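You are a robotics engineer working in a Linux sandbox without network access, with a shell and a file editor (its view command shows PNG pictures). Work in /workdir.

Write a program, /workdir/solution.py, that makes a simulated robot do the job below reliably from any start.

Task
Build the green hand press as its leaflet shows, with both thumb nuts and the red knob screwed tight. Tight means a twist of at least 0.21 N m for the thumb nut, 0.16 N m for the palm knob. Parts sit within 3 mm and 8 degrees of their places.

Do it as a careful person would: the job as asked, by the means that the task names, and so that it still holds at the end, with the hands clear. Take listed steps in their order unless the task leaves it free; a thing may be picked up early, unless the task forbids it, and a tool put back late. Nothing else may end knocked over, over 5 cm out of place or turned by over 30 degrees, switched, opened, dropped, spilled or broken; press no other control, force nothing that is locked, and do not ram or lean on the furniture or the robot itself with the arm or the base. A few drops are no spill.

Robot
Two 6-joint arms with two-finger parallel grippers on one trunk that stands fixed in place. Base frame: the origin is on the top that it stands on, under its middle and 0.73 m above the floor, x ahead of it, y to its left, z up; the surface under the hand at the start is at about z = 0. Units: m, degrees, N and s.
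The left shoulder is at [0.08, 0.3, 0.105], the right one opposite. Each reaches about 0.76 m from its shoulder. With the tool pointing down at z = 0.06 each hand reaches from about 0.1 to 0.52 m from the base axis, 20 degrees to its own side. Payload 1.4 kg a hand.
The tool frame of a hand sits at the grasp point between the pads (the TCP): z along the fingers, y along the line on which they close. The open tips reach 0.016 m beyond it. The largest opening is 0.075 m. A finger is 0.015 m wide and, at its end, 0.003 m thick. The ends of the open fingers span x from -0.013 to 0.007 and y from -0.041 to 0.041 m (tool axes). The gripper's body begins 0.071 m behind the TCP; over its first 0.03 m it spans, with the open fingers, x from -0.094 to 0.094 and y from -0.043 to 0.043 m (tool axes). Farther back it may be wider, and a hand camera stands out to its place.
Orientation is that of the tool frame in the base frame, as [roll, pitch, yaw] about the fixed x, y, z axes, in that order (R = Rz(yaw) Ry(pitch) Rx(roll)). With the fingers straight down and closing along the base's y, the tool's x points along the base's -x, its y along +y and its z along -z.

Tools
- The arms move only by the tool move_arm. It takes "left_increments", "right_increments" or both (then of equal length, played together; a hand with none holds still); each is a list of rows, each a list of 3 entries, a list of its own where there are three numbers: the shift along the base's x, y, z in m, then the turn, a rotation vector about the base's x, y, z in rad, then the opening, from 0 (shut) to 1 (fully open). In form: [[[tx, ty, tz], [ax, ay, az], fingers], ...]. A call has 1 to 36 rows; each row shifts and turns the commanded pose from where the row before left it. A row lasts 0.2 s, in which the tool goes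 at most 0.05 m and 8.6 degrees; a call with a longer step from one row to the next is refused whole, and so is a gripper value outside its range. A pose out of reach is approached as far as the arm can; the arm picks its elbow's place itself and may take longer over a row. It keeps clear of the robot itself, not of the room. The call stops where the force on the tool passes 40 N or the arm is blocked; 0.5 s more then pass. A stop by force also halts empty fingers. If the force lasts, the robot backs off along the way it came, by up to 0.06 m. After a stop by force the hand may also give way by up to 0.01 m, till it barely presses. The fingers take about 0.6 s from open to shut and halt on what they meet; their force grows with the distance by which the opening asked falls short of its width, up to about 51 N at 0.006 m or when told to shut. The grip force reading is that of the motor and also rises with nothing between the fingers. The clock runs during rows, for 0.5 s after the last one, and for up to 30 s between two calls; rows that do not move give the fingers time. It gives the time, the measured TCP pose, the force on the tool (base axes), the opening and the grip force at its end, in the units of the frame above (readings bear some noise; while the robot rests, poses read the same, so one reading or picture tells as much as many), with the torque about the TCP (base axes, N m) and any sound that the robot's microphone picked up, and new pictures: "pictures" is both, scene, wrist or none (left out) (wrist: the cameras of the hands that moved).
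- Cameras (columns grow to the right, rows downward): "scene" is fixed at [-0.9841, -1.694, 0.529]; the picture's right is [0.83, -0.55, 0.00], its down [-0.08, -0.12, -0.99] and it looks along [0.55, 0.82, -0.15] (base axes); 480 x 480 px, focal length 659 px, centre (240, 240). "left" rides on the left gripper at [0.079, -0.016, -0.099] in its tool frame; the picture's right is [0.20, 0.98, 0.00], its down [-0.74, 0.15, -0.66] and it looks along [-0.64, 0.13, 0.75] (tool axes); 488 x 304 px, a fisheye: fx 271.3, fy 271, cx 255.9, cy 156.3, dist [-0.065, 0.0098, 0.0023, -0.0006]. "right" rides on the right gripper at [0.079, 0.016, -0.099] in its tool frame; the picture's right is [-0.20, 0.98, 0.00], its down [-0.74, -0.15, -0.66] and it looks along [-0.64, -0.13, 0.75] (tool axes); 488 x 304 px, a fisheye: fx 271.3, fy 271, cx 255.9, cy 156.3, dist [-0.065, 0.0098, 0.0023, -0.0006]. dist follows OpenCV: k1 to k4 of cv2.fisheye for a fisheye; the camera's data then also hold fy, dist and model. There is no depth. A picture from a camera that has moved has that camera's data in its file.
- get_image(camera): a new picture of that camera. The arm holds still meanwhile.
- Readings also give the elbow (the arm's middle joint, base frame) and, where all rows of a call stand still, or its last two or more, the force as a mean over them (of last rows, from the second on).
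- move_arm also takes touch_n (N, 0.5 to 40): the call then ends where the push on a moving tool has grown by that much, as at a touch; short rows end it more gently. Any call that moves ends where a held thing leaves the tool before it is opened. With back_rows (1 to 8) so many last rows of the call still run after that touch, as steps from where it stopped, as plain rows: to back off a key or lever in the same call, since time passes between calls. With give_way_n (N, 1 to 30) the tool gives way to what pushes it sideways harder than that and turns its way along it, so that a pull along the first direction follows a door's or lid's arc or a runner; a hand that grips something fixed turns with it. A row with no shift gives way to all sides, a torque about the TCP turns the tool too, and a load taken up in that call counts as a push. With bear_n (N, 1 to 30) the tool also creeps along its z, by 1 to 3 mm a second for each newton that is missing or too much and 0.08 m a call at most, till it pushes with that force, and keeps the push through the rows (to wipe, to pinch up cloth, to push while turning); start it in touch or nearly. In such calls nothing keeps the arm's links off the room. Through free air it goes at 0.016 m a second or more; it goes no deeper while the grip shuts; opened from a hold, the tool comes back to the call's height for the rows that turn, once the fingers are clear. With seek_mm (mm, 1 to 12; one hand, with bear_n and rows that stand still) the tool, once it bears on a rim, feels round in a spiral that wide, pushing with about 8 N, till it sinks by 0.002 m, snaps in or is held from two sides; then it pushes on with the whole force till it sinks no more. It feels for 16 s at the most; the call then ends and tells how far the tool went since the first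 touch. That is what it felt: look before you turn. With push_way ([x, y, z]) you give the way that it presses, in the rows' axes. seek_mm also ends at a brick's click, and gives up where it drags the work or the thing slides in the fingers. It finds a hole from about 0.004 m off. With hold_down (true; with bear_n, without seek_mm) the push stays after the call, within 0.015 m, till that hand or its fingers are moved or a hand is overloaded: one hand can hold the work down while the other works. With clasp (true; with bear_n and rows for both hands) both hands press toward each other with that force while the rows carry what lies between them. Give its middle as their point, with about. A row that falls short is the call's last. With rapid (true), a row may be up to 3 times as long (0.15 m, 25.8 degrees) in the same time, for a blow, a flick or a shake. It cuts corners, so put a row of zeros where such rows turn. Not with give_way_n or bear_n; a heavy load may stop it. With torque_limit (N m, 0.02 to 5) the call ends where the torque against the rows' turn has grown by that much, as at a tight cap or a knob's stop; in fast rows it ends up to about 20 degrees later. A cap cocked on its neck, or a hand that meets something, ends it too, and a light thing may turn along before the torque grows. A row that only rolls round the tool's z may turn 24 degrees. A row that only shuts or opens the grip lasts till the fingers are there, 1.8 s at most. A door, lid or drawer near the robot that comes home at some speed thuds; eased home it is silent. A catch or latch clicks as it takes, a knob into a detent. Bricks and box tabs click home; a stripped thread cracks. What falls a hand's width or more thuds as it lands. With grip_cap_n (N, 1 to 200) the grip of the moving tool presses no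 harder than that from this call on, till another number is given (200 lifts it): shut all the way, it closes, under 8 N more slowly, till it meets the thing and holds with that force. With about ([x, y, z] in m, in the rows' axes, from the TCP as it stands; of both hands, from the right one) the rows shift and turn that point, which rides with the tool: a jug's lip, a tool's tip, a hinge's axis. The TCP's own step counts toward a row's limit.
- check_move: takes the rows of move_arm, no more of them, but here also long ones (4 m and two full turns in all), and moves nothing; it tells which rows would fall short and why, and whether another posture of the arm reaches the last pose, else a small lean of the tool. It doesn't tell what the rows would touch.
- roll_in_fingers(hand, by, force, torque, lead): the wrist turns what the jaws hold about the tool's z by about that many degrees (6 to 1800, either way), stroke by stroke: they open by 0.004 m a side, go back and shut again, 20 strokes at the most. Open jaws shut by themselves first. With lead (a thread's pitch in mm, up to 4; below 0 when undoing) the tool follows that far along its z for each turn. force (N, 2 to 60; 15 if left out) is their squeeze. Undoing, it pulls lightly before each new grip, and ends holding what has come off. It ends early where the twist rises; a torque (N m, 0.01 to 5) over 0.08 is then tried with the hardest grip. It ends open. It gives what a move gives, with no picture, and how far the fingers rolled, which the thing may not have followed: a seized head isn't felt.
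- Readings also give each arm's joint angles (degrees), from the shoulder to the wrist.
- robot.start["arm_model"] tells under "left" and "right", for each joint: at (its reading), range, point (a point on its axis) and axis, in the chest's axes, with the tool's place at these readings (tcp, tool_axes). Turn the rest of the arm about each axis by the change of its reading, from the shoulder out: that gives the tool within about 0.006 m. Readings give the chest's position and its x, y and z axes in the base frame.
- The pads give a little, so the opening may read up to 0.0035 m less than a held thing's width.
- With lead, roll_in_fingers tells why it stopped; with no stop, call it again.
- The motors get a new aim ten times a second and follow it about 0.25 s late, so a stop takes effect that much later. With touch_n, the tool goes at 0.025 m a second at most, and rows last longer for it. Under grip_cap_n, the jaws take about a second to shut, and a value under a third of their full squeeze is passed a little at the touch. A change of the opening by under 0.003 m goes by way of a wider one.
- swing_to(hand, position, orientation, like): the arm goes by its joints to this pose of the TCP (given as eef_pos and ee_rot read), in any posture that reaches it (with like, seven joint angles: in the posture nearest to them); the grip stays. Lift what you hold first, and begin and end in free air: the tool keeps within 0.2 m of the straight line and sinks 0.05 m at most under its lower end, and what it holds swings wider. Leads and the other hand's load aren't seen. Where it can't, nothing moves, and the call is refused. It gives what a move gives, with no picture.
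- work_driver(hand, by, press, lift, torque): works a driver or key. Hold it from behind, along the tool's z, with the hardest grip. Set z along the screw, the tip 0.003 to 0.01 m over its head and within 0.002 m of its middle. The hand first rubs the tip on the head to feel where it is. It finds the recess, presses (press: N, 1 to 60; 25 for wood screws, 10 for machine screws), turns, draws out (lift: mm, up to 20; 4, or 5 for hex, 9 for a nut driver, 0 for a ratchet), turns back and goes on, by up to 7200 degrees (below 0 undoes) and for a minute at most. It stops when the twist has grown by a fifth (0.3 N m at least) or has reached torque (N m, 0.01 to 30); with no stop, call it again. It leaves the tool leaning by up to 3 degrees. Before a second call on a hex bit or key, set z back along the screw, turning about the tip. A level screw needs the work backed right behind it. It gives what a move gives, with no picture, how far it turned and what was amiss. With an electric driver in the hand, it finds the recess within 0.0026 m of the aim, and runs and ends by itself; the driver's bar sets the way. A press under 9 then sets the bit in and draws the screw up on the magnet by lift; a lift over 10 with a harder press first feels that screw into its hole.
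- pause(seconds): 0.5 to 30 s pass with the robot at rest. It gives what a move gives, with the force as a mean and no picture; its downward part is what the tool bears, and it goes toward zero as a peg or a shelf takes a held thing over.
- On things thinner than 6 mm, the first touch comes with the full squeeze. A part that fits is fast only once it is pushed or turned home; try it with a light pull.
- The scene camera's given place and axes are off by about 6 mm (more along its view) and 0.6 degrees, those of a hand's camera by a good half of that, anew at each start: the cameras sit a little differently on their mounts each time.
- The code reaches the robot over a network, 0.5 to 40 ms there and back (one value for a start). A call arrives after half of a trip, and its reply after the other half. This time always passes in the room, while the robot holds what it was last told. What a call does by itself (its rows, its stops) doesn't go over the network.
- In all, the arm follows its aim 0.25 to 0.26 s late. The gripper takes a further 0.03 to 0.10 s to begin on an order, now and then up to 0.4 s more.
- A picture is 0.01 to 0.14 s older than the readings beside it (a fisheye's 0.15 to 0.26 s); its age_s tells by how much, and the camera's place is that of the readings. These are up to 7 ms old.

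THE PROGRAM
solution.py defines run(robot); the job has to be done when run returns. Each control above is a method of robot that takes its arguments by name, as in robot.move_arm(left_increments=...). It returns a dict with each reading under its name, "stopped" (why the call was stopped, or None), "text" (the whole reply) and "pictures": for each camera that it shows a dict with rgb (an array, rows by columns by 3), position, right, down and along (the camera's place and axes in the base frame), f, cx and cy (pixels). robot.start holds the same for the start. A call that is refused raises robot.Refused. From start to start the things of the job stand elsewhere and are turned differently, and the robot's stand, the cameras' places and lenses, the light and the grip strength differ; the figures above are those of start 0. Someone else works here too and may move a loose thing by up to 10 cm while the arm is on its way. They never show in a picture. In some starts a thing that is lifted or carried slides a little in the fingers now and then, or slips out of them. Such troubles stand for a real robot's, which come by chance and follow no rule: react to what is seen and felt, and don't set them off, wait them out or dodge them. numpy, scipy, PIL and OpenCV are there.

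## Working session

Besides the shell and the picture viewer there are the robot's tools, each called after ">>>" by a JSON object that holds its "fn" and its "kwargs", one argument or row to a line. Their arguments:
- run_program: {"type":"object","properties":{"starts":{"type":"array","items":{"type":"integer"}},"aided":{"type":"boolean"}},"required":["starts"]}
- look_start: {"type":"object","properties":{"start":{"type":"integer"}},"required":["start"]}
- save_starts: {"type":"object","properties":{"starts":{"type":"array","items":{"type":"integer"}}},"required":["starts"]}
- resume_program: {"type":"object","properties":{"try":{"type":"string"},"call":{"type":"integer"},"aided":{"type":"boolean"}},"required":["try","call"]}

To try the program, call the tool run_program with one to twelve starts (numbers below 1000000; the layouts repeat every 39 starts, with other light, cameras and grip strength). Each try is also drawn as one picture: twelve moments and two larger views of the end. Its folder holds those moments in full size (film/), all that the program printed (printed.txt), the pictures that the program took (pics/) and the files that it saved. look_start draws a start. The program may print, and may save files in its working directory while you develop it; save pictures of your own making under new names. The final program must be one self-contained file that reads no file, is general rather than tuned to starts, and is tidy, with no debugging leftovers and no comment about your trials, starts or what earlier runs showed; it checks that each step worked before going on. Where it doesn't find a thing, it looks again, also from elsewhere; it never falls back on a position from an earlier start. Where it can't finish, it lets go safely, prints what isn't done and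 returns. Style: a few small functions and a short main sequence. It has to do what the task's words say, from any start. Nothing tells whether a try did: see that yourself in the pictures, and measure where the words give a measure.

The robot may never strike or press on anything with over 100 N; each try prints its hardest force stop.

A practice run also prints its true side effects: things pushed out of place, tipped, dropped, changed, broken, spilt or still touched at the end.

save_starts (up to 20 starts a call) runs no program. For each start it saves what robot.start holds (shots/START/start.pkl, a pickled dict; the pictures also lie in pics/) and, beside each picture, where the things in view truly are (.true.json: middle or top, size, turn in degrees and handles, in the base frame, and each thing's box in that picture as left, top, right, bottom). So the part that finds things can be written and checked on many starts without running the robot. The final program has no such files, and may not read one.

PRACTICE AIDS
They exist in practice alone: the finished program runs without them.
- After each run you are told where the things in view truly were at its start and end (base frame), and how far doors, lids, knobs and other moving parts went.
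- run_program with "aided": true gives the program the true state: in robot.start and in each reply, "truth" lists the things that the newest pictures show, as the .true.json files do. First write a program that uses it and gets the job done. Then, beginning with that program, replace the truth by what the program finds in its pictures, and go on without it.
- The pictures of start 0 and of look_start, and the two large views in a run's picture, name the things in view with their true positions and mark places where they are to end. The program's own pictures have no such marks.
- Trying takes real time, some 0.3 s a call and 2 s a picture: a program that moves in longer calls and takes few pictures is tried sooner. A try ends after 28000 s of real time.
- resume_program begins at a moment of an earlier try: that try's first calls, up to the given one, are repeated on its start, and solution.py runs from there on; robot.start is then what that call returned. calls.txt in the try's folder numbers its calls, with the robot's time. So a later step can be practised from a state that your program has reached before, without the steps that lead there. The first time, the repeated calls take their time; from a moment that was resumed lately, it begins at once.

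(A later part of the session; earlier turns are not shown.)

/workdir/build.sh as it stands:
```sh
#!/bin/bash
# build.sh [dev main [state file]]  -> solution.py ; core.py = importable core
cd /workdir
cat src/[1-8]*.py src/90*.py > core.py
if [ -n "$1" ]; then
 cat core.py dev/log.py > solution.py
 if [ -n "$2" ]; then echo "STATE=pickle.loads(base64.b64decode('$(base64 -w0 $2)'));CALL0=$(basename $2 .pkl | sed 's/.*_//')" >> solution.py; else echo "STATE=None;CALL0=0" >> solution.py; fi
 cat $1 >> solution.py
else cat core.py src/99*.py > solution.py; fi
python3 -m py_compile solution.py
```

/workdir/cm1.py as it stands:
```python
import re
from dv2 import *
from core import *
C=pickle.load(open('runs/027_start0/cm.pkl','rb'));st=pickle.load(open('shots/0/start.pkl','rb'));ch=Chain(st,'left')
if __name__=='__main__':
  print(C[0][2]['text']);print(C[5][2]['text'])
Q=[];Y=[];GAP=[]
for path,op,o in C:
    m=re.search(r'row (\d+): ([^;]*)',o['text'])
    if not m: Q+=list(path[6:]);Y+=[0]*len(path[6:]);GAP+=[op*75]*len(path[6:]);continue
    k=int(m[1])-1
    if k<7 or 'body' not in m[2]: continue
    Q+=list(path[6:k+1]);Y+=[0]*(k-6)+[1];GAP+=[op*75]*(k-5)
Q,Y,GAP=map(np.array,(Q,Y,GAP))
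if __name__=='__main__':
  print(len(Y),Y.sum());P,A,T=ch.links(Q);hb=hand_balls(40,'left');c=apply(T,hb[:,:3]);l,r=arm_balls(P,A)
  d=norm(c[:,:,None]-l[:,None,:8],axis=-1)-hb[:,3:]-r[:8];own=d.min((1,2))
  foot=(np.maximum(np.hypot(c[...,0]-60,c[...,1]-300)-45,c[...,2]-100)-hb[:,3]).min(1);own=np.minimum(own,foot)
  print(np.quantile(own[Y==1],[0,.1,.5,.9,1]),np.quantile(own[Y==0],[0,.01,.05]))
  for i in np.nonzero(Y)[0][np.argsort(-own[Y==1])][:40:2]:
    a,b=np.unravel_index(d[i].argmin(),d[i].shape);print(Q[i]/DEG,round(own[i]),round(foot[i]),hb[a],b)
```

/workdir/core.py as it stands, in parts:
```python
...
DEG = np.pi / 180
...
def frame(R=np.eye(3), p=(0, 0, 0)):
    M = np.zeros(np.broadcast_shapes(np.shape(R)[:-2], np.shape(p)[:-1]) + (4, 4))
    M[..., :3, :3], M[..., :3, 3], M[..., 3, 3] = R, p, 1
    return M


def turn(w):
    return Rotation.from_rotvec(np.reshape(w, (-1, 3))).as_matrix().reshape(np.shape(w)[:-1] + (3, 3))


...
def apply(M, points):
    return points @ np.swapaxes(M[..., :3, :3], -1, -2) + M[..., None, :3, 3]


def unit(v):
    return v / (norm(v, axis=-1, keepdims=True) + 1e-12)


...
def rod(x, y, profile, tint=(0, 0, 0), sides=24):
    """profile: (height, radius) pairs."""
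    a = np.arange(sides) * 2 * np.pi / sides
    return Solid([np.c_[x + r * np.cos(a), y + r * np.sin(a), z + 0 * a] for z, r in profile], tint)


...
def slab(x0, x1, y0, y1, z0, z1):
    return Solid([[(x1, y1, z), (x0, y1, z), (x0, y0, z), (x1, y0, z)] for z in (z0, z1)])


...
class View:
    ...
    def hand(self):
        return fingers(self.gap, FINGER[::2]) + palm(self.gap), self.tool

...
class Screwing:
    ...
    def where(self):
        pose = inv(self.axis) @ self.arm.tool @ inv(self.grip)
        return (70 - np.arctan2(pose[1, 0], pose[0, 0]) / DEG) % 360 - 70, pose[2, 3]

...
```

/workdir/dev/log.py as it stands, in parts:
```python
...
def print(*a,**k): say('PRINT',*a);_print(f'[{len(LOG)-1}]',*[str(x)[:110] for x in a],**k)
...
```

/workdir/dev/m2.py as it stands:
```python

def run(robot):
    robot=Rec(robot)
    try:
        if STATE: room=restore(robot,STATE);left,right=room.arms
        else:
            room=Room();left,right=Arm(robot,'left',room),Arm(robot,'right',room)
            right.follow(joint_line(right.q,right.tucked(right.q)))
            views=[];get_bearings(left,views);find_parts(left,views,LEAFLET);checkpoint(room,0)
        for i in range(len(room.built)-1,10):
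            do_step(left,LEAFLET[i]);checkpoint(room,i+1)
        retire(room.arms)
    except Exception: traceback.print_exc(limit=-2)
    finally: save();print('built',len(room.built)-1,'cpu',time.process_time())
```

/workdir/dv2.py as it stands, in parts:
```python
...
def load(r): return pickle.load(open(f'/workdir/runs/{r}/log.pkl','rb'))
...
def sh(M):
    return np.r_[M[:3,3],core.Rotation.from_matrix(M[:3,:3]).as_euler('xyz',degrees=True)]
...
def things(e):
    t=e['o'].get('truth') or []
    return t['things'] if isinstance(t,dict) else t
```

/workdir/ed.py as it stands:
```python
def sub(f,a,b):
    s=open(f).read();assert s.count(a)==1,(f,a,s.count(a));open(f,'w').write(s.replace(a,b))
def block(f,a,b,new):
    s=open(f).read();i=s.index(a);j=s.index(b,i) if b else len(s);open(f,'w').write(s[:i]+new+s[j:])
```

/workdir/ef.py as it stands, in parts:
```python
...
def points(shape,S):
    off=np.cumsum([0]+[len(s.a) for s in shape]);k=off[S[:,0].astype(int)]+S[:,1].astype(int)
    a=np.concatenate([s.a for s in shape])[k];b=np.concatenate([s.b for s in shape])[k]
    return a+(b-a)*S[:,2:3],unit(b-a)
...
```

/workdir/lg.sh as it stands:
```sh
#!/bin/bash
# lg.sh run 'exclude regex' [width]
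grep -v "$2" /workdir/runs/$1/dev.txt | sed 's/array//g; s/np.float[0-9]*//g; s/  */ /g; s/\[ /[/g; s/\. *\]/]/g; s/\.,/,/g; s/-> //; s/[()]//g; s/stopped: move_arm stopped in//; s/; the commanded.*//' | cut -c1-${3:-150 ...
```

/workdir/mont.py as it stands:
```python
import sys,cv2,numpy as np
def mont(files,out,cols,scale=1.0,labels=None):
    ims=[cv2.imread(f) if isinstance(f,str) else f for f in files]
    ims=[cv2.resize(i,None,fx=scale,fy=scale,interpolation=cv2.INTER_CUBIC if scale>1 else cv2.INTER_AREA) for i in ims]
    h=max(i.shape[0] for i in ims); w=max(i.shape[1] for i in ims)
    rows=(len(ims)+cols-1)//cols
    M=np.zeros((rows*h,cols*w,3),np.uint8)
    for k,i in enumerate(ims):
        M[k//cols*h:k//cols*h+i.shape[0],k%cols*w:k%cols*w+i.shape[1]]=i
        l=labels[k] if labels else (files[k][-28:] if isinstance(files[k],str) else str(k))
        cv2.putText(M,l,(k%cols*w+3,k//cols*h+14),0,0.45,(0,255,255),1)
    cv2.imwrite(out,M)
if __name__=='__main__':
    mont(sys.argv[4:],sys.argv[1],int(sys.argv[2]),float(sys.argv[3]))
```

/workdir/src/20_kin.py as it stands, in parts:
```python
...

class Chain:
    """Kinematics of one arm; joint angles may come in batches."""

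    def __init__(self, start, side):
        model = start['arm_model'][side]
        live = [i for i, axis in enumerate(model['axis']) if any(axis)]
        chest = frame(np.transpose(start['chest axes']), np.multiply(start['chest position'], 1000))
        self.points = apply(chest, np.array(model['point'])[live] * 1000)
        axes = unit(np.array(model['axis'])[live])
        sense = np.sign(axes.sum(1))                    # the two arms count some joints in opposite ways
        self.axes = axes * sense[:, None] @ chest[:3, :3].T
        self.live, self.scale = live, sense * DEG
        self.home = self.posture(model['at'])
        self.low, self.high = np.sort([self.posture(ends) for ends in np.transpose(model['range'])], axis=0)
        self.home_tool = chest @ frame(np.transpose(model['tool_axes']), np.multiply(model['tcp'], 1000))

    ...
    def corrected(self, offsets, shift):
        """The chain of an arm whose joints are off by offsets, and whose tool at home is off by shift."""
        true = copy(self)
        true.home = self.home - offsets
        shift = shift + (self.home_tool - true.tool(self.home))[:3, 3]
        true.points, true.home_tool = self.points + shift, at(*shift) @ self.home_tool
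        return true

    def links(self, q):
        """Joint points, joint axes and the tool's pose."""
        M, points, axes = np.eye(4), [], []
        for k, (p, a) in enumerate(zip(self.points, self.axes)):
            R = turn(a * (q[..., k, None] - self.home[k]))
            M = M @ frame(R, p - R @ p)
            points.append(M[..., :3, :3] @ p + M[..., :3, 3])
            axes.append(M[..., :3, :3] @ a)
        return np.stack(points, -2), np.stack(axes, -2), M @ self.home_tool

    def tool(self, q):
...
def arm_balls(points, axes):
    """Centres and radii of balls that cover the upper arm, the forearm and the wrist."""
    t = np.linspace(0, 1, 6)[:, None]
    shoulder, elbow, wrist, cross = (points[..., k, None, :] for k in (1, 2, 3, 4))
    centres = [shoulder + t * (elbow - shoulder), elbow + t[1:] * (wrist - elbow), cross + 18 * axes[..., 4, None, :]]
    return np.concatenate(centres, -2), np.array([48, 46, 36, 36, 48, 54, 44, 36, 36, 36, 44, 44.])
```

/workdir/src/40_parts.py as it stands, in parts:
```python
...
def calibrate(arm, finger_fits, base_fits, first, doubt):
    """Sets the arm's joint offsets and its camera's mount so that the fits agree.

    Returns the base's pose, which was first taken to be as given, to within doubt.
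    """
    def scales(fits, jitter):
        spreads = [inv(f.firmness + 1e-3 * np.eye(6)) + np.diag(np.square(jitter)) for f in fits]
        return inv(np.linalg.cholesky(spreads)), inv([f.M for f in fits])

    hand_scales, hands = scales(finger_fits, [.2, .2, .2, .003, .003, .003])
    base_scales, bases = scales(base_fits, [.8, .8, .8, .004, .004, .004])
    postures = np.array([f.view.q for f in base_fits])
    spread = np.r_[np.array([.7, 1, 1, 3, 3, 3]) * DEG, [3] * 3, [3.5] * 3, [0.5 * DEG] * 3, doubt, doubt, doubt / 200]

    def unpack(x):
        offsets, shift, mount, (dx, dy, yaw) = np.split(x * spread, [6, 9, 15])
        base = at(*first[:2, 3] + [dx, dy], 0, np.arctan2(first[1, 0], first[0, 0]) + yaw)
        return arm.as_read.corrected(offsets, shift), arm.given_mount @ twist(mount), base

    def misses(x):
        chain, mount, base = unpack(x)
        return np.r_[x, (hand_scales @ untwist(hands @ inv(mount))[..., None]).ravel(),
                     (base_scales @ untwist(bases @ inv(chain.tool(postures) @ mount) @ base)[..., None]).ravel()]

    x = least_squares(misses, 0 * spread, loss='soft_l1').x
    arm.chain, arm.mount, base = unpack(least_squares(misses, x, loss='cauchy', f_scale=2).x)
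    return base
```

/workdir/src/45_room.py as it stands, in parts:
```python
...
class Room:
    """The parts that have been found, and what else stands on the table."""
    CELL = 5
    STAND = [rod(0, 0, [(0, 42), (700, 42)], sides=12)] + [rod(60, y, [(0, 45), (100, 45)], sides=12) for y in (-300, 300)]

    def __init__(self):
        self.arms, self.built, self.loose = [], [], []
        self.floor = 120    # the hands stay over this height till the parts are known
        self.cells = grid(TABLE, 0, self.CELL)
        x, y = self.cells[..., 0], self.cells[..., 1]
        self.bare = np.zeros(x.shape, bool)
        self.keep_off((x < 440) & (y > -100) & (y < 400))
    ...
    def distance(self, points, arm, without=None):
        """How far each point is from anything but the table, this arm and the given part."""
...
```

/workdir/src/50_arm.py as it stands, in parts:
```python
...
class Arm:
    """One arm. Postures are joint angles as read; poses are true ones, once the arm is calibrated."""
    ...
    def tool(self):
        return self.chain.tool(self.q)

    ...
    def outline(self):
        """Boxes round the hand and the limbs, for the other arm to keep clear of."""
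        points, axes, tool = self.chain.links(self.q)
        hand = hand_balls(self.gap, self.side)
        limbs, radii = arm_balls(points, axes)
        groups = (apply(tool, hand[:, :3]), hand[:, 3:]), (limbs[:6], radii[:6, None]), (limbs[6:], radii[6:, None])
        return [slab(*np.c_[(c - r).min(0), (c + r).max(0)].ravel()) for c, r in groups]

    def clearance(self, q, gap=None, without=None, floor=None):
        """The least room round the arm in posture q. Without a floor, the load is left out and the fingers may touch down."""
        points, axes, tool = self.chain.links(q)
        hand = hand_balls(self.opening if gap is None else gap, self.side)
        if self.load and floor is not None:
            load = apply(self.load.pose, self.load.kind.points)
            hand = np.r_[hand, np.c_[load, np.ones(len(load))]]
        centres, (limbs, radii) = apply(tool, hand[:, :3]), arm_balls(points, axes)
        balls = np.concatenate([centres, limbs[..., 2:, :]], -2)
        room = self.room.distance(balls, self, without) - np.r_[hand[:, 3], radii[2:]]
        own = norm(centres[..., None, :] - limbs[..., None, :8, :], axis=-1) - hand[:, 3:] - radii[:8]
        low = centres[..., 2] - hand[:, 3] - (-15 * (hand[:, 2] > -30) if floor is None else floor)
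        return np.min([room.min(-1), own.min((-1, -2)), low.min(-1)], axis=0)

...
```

```bash
cd /workdir; ./lg.sh 026_start0 'xxxx' 200 | sed -n '/^\[92[3-9]\]/,/^\[95[0]\]/p' | grep -v 'fit knob' | cut -c1-150 | head -44;  ./lg.sh 026_start0 'xxxx' 200 | grep 'lower' | sed -n '/^\[98[0-9]\]/,$p'
```

```text
[923] fit base q0.75 n87 moved [-1.49 2.34 1.19 -0. -0.02 -0.37]
[923] sight [-1.63 5.53 150.09 -2.2 0.03 -0.04] F [0.2 0.1 0.2] true [341, 187, 166], -74.0, 2 t1386.2 in hand [-2.68 0.17 20.05 179.16 -4.41 -170.01]
[924] lower to 141 short 4.0 [-0.88 -0.04 145.01 -1.09 0.04 -0.13] F [-1.3 0.7 12] true [341, 186, 161], -74.0, 1 t1388.4
[926] fit base q0.84 n87 moved [-1.84 2.41 0.63 -0.03 0.01 -0.46]
[926] sight [-1.06 4.71 144.71 -1.06 0.02 -0.02] F [-1.5 1.4 11] true [341, 186, 161], -74.0, 1 t1389.5 in hand [-3.13 -0.01 20.67 179.16 -4.41 -170.0
[927] lower to 153 short -2.5 [0.95 0.39 150.53 -2.31 0.11 0.24] F [-0.4 -0.5 -1.3] true [341, 187, 166], -74.0, 2 t1390.6
[927] next_aside 1 [0. 0]
[929] fit base q0.82 n92 moved [-0.97 1.68 1.56 -0.01 -0.01 -0.18]
[929] sight [-0.25 5.69 149.63 -2.31 0.11 -0.03] F [-0.1 0.7 -1.6] true [341, 187, 166], -74.0, 2 t1391.7 in hand [-3.39 0.01 21.03 179.16 -4.41 -170.
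[932] settle 3 left [0.27 0.66 0.85] [-0.91 -2.02 -0.02] F [0. -0.3 -0.4]
[934] fit base q0.83 n96 moved [-0.73 1.99 0.88 -0.02 0.04 -0.13]
[934] sight [2.35 0.27 149.19 -2.19 0.06 -0.05] F [-0.7 0.2 0.3] true [347, 188, 166], -74.0, 2 t1402.3 in hand [-3.36 0.05 20.96 179.16 -4.41 -170.01
[935] lower to 143 short 3.8 [-0.79 0.22 146.75 -1.18 0.06 -0.25] F [0.1 0.6 7.5] true [347, 188, 161], -74.0, 1 t1404.5
[937] fit base q0.79 n97 moved [-1.98 2.12 1.18 -0.02 0.03 -0.38]
[937] sight [2.4 0.7 141.75 -0.86 0.02 -0.05] F [0.5 -0.2 0.7] true [347, 188, 159], -74.0, 1 t1405.5 in hand [-3.38 0.04 21.1 179.16 -4.41 -170.01] g
[938] lower to 153 short -2.3 [1.27 -0.12 150.65 -2.19 0.06 0.05] F [0.2 0.4 -1.1] true [347, 189, 164], -74.0, 2 t1406.7
[938] next_aside 2 [0. 0.75]
[940] fit base q0.79 n96 moved [-1.14 1.63 1.77 -0.01 0.03 -0.22]
[940] sight [3.16 0.9 147.75 -2.2 0.07 -0.04] F [-0.8 -1.3 -0.6] true [347, 189, 165], -74.0, 2 t1407.8 in hand [-3.3 0.04 20.83 179.16 -4.41 -170.01]
[941] settle 1 left [0.15 0.56 0.34] [-0.82 -1.83 -0.02] F [-0.1 0.2 0]
[943] fit base q0.85 n95 moved [-1.07 1.94 1.05 -0.01 0.05 -0.17]
[943] sight [3.94 0.81 147.56 -2. 0.08 -0.06] F [-0.3 -0.2 0.5] true [347, 190, 164], -74.0, 2 t1412.3 in hand [-3.35 0.06 20.98 179.16 -4.41 -170.01]
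[944] lower to 143 short 1.4 [-0.91 -0.83 144.42 -0.81 0.21 -0.25] F [-0.2 -0.9 -1] true [348, 189, 158], -74.0, 1 t1414.3
[945] lower to 139 short 3.9 [-0.83 -0.68 142.95 -0.51 0.27 -0.12] F [1.1 -0.7 12.9] true [347, 188, 157], -74.0, 0 t1415.6
[947] fit base q0.83 n98 moved [-1.17 2.46 0.61 0.02 -0.01 -0.26]
[947] sight [2.43 0.08 140.37 -0.56 0.31 -0.02] F [-0.2 -0.7 12.5] true [347, 188, 157], -74.0, 0 t1416.7 in hand [-3.19 0.1 20.84 179.16 -4.41 -170.0
[948] lower to 153 short -2.5 [-1.23 -1.36 150.5 -1.92 0.2 -0.26] F [0.5 -0.6 -0.6] true [348, 188, 163], -74.0, 2 t1418.0
[948] next_aside 3 [-0.25 1]
[985] lower to 143 short 0.0 [-0.97 1.35 143.01 -0.33 0.14 -0.18] F [-0.7 2. 2.4] true [348, 188, 157], -74.0, 0 t1467.7
[986] lower to 139 short 3.6 [-0.29 1.14 142.56 -0.14 0.17 -0.16] F [0.9 1.7 10.1] true [348, 188, 157], -74.0, 0 t1469.0
```

```bash
cd /workdir
for r in 026_start0 026_start13; do echo $r; ./lg.sh $r 'xxxx' 200 | grep 'swivel\|torque grew' | sed 's/.*swivel to \([0-9]*\) [^:]*: \[\([-0-9.]*\) \([-0-9.]*\).*T \[[^,]*,[^,]*, \([-0-9.]*\)\].*\], \([-0-9.]*\), .*/\1:\2,\4,\5/; s/.*torque grew.*/STOP/' | tr '\n' ' '; echo; done; cat runs/026_start0/printed.txt | tail -5; python3 - <<'E'
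from dv2 import *
for r in ['026_start0','026_start13','026_start5','026_start20','025_start3']:
    L=load(r);F=np.array([e['o']['left_force']+e['o']['left_wrist_torque'] for e in L[:160] if e['call']=='move_arm']);print(r,np.quantile(abs(F),.9,axis=0))
E
```

```text
026_start0
210:208.75,0.05,-68.0 210:208.41,0.06,91.0 210:208.82,0.01,-99.0 210:208.71,0.03,65.0 210:208.62,0.01,-133.0 210:208.33,0.01,27.0 210:208.63,0.07,-168.0 210:208.52,0.05,-5.0 210:208.43,0.04,161.0 210:208.44,0.03,-34.0 STOP 210:208.33,-0.04,133.0 3:1.51,0.12,131.0 6:4.41,0.18,129.0 9:6.62,0.2,126.0 12:9.82,0.25,123.0 15:11.93,0.26,121.0 18:15.54,0.33,118.0 21:17.64,0.41,116.0 24:20.34,0.48,113.0 27:22.95,0.52,112.0 210:208.51,0.05,107.0 210:208.29,0.07,-101.0 210:208.39,0.03,50.0 210:208.3,0.0,-157.0 210:208.19,0.05,-4.0 210:208.49,0.02,151.0 210:208.4,0.04,-56.0 210:208.58,0.02,100.0 210:208.39,0.01,-105.0 210:208.28,0.01,50.0 STOP 210:105.07,-0.3,-62.0 3:-3.03,0.33,-61.0 6:-0.73,0.36,-64.0 9:1.86,0.49,-66.0 210:208.26,0.08,77.0 210:208.26,0.04,-131.0 210:208.36,-0.02,21.0 210:208.38,0.04,174.0 210:208.1,0.05,-33.0 210:208.3,0.04,119.0 210:208.3,0.02,-89.0 210:208.32,0.06,62.0 210:208.65,0.01,-146.0 210:208.46,0.06,6.0 STOP 210:67.1,-0.25,-61.0 3:-1.59,0.23,-61.0 6:0.7,0.22,-63.0 9:3.81,0.27,-66.0 12:6.61,0.28,-69.0 15:9.51,0.28,-72.0 18:12.31,0.4,-75.0 21:12.67,0.81,-75.0 
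026_start13
210:208.63,0.03,73.0 210:208.34,0.04,-122.0 210:208.34,0.03,46.0 210:208.64,0.08,-147.0 210:208.35,0.04,20.0 210:208.53,0.01,-168.0 210:208.43,0.03,0.0 210:208.62,0.07,165.0 210:208.75,0.06,-32.0 210:208.53,0.05,137.0 210:208.75,0.05,-52.0 STOP 210:60.03,-0.13,-93.0 3:-2.41,0.18,-92.0 6:-0.31,0.19,-94.0 9:3.2,0.28,-97.0 12:5.1,0.29,-99.0 15:7.8,0.38,-102.0 18:10.8,0.47,-104.0 21:13.4,0.56,-107.0 
[439] the thumb nut is not where it was seen
[869] the knob did not go on
[1047] built 10 cpu 118.57809853
026_start0 [1.4  1.23 3.42 0.05 0.04 0.04]
026_start13 [1.8  1.3  2.5  0.04 0.04 0.03]
026_start5 [1.7  1.7  1.5  0.04 0.04 0.03]
026_start20 [1.72 1.04 1.3  0.05 0.04 0.03]
025_start3 [1.82 1.5  2.52 0.1  0.19 0.4 ]
```

```bash
cd /workdir; export OMP_NUM_THREADS=1; python3 - <<'E'
from dv2 import *
L=load('026_start20')
for i in (97,98,99,160,161,162,163):
    e=L[i];rows=e['k']['left_increments'];print(i,len(rows),np.sum([r[0] for r in rows],0)*1000,np.array(e['o']['left_eef_pos'])*1000,[l for l in e['o']['text'].split('\n') if 'reach' in l or 'stopped' in l])
L=load('026_start5')
for i in range(63,69):
    e=L[i];rows=e['k']['left_increments'];print(i,len(rows),e['o']['clock'],np.sum([r[0] for r in rows],0)*1000,np.array(e['o']['left_eef_pos'])*1000,e['o']['left_finger_gap'],[l for l in e['o']['text'].split('\n') if 'reach' in l or 'stopped' in l or 'sound' in l],[(x['centre'],x['tilt']) for x in things(e) if x['name']=='brass die'])
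L=load('026_start13')
for i,e in enumerate(L):
    if 'left the' in (e['o'].get('stopped') or ''):
      for j in range(i-4,i+2):
        e=L[j];print(j,e['call'],e['o'].get('clock'),e['o'].get('left_eef_pos'),e['o'].get('left_finger_gap'),(e['o'].get('stopped') or '')[:60],[(x['centre'],x['tilt']) for x in things(e) if x['name']=='return spring'])
      break
E
cat t7.py
```

```text
97 7 [ -4.55   0.97 -31.66] [150.4 218.1  47.9] ["left hand out of reach, approached as far as the arm can: row 2 (row 2: the arm would meet the robot's body; short by 0.005 m and 1.0 degrees)"]
98 2 [-2.75 -0.36 13.71] [151.6 220.9  48.7] ['stopped in row 2 (left hand): the arm was blocked (forearm on something outside); the commanded pose is now the measured one']
99 3 [-0.18  0.12 60.02] [153.  219.9 107.2] []
160 2 [ -6.75   2.43 -16.74] [150.6 219.2  48.3] ["left hand out of reach, approached as far as the arm can: row 1 (row 1: the arm would meet the robot's body; short by 0.008 m and 2.0 degrees)", 'stopped in row 2 (left hand): the arm was blocked (forearm on something outside); the commanded pose is now the measured one']
161 6 [ -3.25  -1.64 -29.86] [147.9 222.4  27.1] ['stopped in row 6 (left hand): the arm was blocked (forearm on something outside); the commanded pose is now the measured one']
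162 3 [-0.65 -4.77 34.61] [147.7 222.7  27.2] ["left hand out of reach, approached as far as the arm can: row 1 (row 1: the arm would meet the robot's body; short by 0.016 m and 1.0 degrees)"]
163 4 [-0.27  0.17 90.01] [147.7 222.6  27.3] ["left hand out of reach, approached as far as the arm can: row 1 (row 1: the arm would meet the robot's body; short by 0.029 m and 0.0 degrees)"]
63 5 120.9 [ -0.01   0.02 -19.29] [258.1 -71.8  24.1] 0.048 [] [([0.267, -0.069, 0.008], 0)]
64 2 121.8 [ 0.76 -0.65 -2.39] [259.2 -72.4  21.6] 0.048 [] [([0.267, -0.069, 0.008], 0)]
65 2 122.9 [0. 0. 0.] [259.  -72.6  21.5] 0.0356 [] [([0.267, -0.069, 0.008], 0)]
66 3 124.1 [-0.74  0.61 45.68] [259.8 -73.4  63.3] 0.0 [] [([0.269, -0.074, 0.008], 0)]
67 3 124.9 [ 0.77 -0.81 48.92] [257.3 -69.9  69.5] 0.0 ['stopped in row 2 (left hand): the held thing left the tool; the commanded pose is now the measured one'] [([0.269, -0.074, 0.008], 0)]
68 3 126.1 [-0.01  0.07 49.97] [260.2 -76.3 120.6] 0.0 [] [([0.269, -0.074, 0.008], 0)]
109 move_arm 187.1 [0.3696, 0.3092, 0.0453] 0.0307  [([0.411, 0.264, 0.025], 0), ([0.371, 0.307, 0.025], 0)]
110 move_arm 188.0 [0.3704, 0.3097, 0.044] 0.0307  [([0.411, 0.264, 0.025], 0), ([0.371, 0.307, 0.025], 0)]
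111 move_arm 189.2 [0.3703, 0.3097, 0.044] 0.0177  [([0.411, 0.264, 0.025], 0), ([0.37, 0.309, 0.025], 0)]
112 move_arm 190.3 [0.3722, 0.3109, 0.0932] 0.0  [([0.411, 0.264, 0.025], 0), ([0.38, 0.309, 0.025], 2)]
113 move_arm 191.2 [0.3706, 0.3105, 0.096] 0.0 stopped in row 2 (left hand): the held thing left the tool;  [([0.411, 0.264, 0.025], 0), ([0.381, 0.309, 0.025], 0)]
114 move_arm 192.2 [0.3724, 0.3103, 0.113] 0.0  [([0.411, 0.264, 0.025], 0), ([0.381, 0.309, 0.025], 0)]
from dv2 import *
from core import *
import time
room=state('015_start3',0);a=room.arms[0];t=time.time()
for step in LEAFLET:
    p=[p for p in room.loose if p.kind is step.kind][0];m,g,q,d=choose_grip(a,p,step);c=a.climb(q);print(step.kind.name,round(m,1),d,len(c),sh(a.chain.tool(c[-1])),round(time.time()-t,1))
print(sh(free_spot(a,None)),sh(free_spot(room.arms[1],None)),choose_grip(room.arms[1],room.loose[3])[0])
```

```bash
cd /workdir; export OMP_NUM_THREADS=1; mkdir -p old/ctx4 && cp src/* old/ctx4/; python3 - <<'E'
from ed import *
f='src/20_kin.py'
sub(f,'''class Chain:
    """Kinematics of one arm; joint angles may come in batches."""
''','''GIVE = np.array([0, 1, 0.5, 1.9, 4.2, 0]) * DEG / 300   # how far each joint sags, for each mm of the hand's lever
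PRELOAD = np.array([0, 1.5, 0.2, 0, 0, 0]) * DEG        # the share of that which the readings allow for
HAND_MIDDLE = np.array([[-35, 0, -120]])


class Chain:
    """Kinematics of one arm; joint angles may come in batches."""
''')
sub(f,"self.live, self.scale = live, sense * DEG","self.live, self.scale, self.give = live, sense * DEG, 0")
sub(f,"true.home = self.home - offsets","true.home, true.give = self.home + PRELOAD - offsets, GIVE")
sub(f,"        return np.stack(points, -2), np.stack(axes, -2), M @ self.home_tool\n",
'''        points, axes, tool = np.stack(points, -2), np.stack(axes, -2), M @ self.home_tool
        sag = axes * (self.give * np.cross(apply(tool, HAND_MIDDLE) - points, axes)[..., 2])[..., None]
        drop = np.cross(sag, tool[..., None, :3, 3] - points).sum(-2)
        return points, axes, frame(turn(sag.sum(-2)) @ tool[..., :3, :3], tool[..., :3, 3] + drop)
''')
block(f,"    centres = [shoulder + t * (elbow",None,'''    along = unit(wrist - elbow)
    corner = elbow + 14 * along + 58 * np.cross(along, axes[..., 2, None, :])
    centres = [shoulder + t[2:] * (elbow - shoulder), corner + t * (wrist - corner), cross + 18 * axes[..., 4, None, :]]
    return np.concatenate(centres, -2), np.array([38, 38, 48, 77, 54, 44, 36, 36, 36, 44, 44.])

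''')
f='src/40_parts.py'
sub(f,"np.array([.7, 1, 1, 3, 3, 3]) * DEG, [3] * 3,","np.array([.5, .4, .4, 3, 3, 3]) * DEG, [2] * 3,")
f='src/45_room.py'
sub(f,"    STAND = [rod(0, 0, [(0, 42), (700, 42)], sides=12)] + [rod(60, y, [(0, 45), (100, 45)], sides=12) for y in (-300, 300)]",
"    STAND = [rod(0, 0, [(0, 42), (700, 42)], sides=12)] + [slab(25, 94, y - 124, y + 124, 0, 62) for y in (-300, 300)]")
f='src/50_arm.py'
sub(f,"(limbs[:6], radii[:6, None]), (limbs[6:], radii[6:, None])","(limbs[:4], radii[:4, None]), (limbs[4:], radii[4:, None])")
block(f,"        balls = np.concatenate([centres, limbs[..., 2:, :]], -2)","        low = centres",'''        room = self.room.distance(np.concatenate([centres, limbs], -2), self, without) - np.r_[hand[:, 3], radii]
        offset, upper = centres - points[..., 1:2, :], points[..., 2:3, :] - points[..., 1:2, :]
        share = (offset * upper).sum(-1, keepdims=True).clip(0) / (upper * upper).sum(-1, keepdims=True)
        own = norm(offset - share * upper, axis=-1) - hand[:, 3] - np.where(hand[:, 0] > 10, 48, 62)
''')
sub(f,"own.min((-1, -2))","own.min(-1)")
E
./build.sh dev/m2.py; cat t6.py; python3 - <<'E'
from cm1 import *
room=Room();room.distance=lambda p,a,w=None:distance([(Room.STAND,np.eye(4))],p)
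class F: start=st
a=Arm(F,'left',room);c=np.array([a.clearance(q,g) for q,g in zip(Q,GAP)]);print(np.quantile(c[Y==1],[.1,.5,.9,.97,1]),np.quantile(c[Y==0],[0,.01,.05,.1]))
E
```

```text
from dv2 import *
from core import *
room=state('018_start3',7);a=room.arms[0]
room.loose=[];room.wall=2000;room.field[:]=300
for off in(-3,0,3):
  a.chain=a.as_read.corrected(np.array([0,0,0,off,0,0])*DEG,np.zeros(3))
  for b in[(290,300),(365,300),(350,150),(365,490)]:
    base=at(*b,0,np.pi/2);room.built=[Part(BASE,base)]+[Part(s.kind,seat_of(s,base)) for s in LEAFLET[:7]];out=[]
    for step in LEAFLET[7:]:
        g,d=holds(step.kind);sp,q=rate_seat(a,step,g)
        out.append(' '.join(f'{p}:{(sp[k]>3).sum()*10}' for k,p in enumerate(np.arange(-30,46,5)) if p in(0,5,10,15,25)))
    print(off,b,' | '.join(out))
[-18.44  -6.82   0.03   3.2    8.64] [-59.89 -17.72  -4.49   1.38]
```

```bash
cd /workdir; cat lay.py | head -40; ls tmp | head -50; python3 -c "
import json;t=json.load(open('shots/5/pics/000_scene.true.json'));print(str(t)[:900])"; ls shots/5/pics
```

```text
import json,glob,cv2,numpy as np
from mont import mont
ims=[]
allp={}
for s in range(39):
    th={}
    for c in ['scene','left','right']:
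        for t in json.load(open(f'shots/{s}/pics/000_{c}.true.json'))['things']:
            th[(t['name'],tuple(t['centre']))]=t
    im=np.full((330,480,3),255,np.uint8)
    P=lambda x,y:(int((0.75-y)*400),int((0.78-x)*400))
    cv2.circle(im,P(0.06,0.3),14,(0,0,0),1);cv2.circle(im,P(0,0),14,(0,0,0),1);cv2.circle(im,P(0.06,-0.3),14,(0,0,0),1)
    for r in (0.2,0.3,0.4,0.5): cv2.circle(im,P(0.06,0.3),int(r*400),(220,220,220),1)
    col={'brass die':(0,160,200),'press ram':(120,120,120),'press bridge':(0,160,0),'return spring':(255,0,0),'stop collar':(0,220,255),'thumb nut':(0,0,0),'palm knob':(0,0,255)}
    for t in th.values():
        allp.setdefault(t['name'],[]).append(t['centre']+[t['yaw'],t['tilt']]+t['size'])
        a=np.radians(t['yaw']);u=np.array([np.cos(a),np.sin(a)]);v=np.array([-u[1],u[0]]);c=np.array(t['centre'][:2])
        pts=np.array([P(*(c+u*i*t['size'][0]/2+v*j*t['size'][1]/2)) for i,j in[(1,1),(1,-1),(-1,-1),(-1,1)]])
        if t['name'] in col: cv2.fillPoly(im,[pts],col[t['name']])
        else: cv2.polylines(im,[pts],True,(200,0,200),1)
    ims.append(im)
mont(ims[:20],'tmp/l1.png',4);mont(ims[20:],'tmp/l2.png',4)
np.set_printoptions(precision=3,suppress=True,linewidth=200)
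for n,v in allp.items():
    v=np.array(v);r=np.hypot(v[:,0]-0.06,v[:,1]-0.3);print(n,len(v),v.min(0),v.max(0),'r',r.min().round(3),r.max().round(3))
Ms.pkl
Ms2.pkl
Ms3.pkl
a.png
cal_007_start0.pkl
cal_007_start39.pkl
cal_007_start78.pkl
cals.pkl
fl_009_start12.pkl
fl_009_start21.pkl
fl_009_start3.pkl
fl_009_start34.pkl
fl_009_start7.pkl
fl_009_start9.pkl
fl_015_start3.pkl
fl_026_start0.pkl
fl_026_start13.pkl
fl_026_start20.pkl
fl_026_start5.pkl
l1.png
l2.png
m1.png
m2.png
{'time_s': 0.0, 'things': [{'name': 'brass die', 'centre': [0.267, -0.069, 0.008], 'size': [0.068, 0.036, 0.016], 'yaw': -153.0, 'tilt': 0, 'foot_top_z': [0.0, 0.016], 'box': [227, 309, 258, 325]}, {'name': 'press ram', 'centre': [0.531, 0.391, 0.045], 'size': [0.14, 0.032, 0.089], 'yaw': -180.0, 'tilt': 0, 'foot_top_z': [0.0, 0.089], 'box': [255, 237, 280, 266]}, {'name': 'press bridge', 'centre': [0.185, 0.184, 0.006], 'size': [0.14, 0.028, 0.012], 'yaw': -173.0, 'tilt': 0, 'foot_top_z': [0.0, 0.012], 'box': [157, 287, 185, 298]}, {'name': 'return spring', 'centre': [0.36, 0.413, 0.025], 'size': [0.019, 0.019, 0.05], 'yaw': 36.0, 'tilt': 0, 'foot_top_z': [0.0, 0.05]}, {'name': 'stop collar', 'centre': [0.436, 0.017, 0.006], 'size': [0.024, 0.024, 0.012], 'yaw': -60.0, 'tilt': 0, 'foot_top_z': [0.0, 0.012], 'box': [289, 297, 298, 304]}, {'name': 'return spring', 'centre': [0.3, 0.355, 0
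000_left.json
000_left.png
000_left.true.json
000_right.json
000_right.png
000_right.true.json
000_scene.json
000_scene.png
000_scene.true.json
```

```bash
cd /workdir; export OMP_NUM_THREADS=1; sed -i 's/np.where(hand\[:, 0\] > 10, 48, 62)/np.where(hand[:, 0] > 10, 52, 66)/' src/50_arm.py; sed -i 's/slab(25, 94, y - 124, y + 124, 0, 62)/slab(22, 97, y - 127, y + 127, 0, 65)/' src/45_room.py; python3 - <<'E'
import json,glob,numpy as np
for s in range(39):
    th={}
    for f in glob.glob(f'shots/{s}/pics/*.true.json'):
        for x in json.load(open(f))['things']: th[x['name']]=x
    g=lambda n:[int(v*1000) for v in th[n]['centre'][:2]]+[th[n]['yaw']] if n in th else None
    print(s,g('hand press leaflet'),g('separator drum'),end=' | ')
print(th['hand press leaflet'],list(th))
from dv2 import *
for f in sorted(glob.glob('tmp/fl_*.pkl')): print(f[7:-4],sh(pickle.load(open(f,'rb'))['base'])[[0,1,5]])
E
```

```text
0 [632, 188, -90.0] [455, -254, -86.0] | 1 [622, 213, -87.0] [455, -254, -86.0] | 2 [624, 147, -91.0] [455, -304, -86.0] | 3 [626, 162, -93.0] [455, -254, -86.0] | 4 None [455, -154, -86.0] | 5 [608, 112, -85.0] [455, -304, -86.0] | 6 [586, 398, -97.0] [455, 46, -86.0] | 7 [624, 184, -90.0] [455, -254, -86.0] | 8 [616, 254, -93.0] [455, -254, -86.0] | 9 [582, 138, -90.0] [405, -304, -86.0] | 10 [635, 212, -90.0] [455, -254, -86.0] | 11 [601, 163, -89.0] [455, -254, -86.0] | 12 [565, 134, -90.0] [405, -304, -86.0] | 13 None [455, -304, -86.0] | 14 [632, 188, -90.0] [455, -254, -86.0] | 15 [627, 222, -92.0] [455, -254, -86.0] | 16 [629, 225, -89.0] [455, -204, -86.0] | 17 None [455, -254, -86.0] | 18 [630, 190, -91.0] [455, -254, -86.0] | 19 None [455, -254, -86.0] | 20 [582, 138, -90.0] [405, -304, -86.0] | 21 [610, 140, -91.0] [455, -254, -86.0] | 22 [557, 271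, -91.0] [455, -254, -86.0] | 23 [581, 144, -89.0] [405, -304, -86.0] | 24 [626, 272, -90.0] [455, -154, -86.0] | 25 [584, 153, -90.0] [405, -304, -86.0] | 26 [614, 330, -87.0] [455, -154, -86.0] | 27 [612, 237, -96.0] [455, -154, -86.0] | 28 None [455, -154, -86.0] | 29 [621, 175, -87.0] [455, -254, -86.0] | 30 [622, 161, -90.0] [455, -304, -86.0] | 31 [630, 198, -89.0] [455, -254, -86.0] | 32 None [455, -154, -86.0] | 33 [582, 138, -90.0] [405, -304, -86.0] | 34 [632, 388, -90.0] [455, -54, -86.0] | 35 [632, 177, -90.0] [455, -254, -86.0] | 36 [632, 188, -90.0] [455, -254, -86.0] | 37 [632, 188, -90.0] [455, -254, -86.0] | 38 [632, 138, -90.0] [455, -304, -86.0] | {'name': 'hand press leaflet', 'centre': [0.632, 0.138, 0.133], 'size': [0.42, 0.193, 0.265], 'yaw': -90.0, 'tilt': 0, 'foot_top_z': [0.0, 0.265], 'box': [-30, 77, 268, 399]} ['brass die', 'press ram', 'press bridge', 'return spring', 'stop collar', 'thumb nut', 'palm knob', 'separator drum', 'orange rotor', 'rotor nut', 'catch cup', 'hand press leaflet', 'spring separator leaflet']
009_start12 [302.73 135.43  90.97]
009_start21 [349.86 186.95  90.06]
009_start3 [351.33 189.06  90.55]
009_start34 [349.6  390.74  89.65]
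009_start7 [348.3  187.22  90.  ]
009_start9 [303.6  136.1   91.31]
015_start3 [350.49 188.63  89.86]
026_start0 [348.76 187.08  89.64]
026_start13 [349.75 137.8   89.78]
026_start20 [300.22 135.44  90.2 ]
026_start5 [349.08 137.65  90.31]
```

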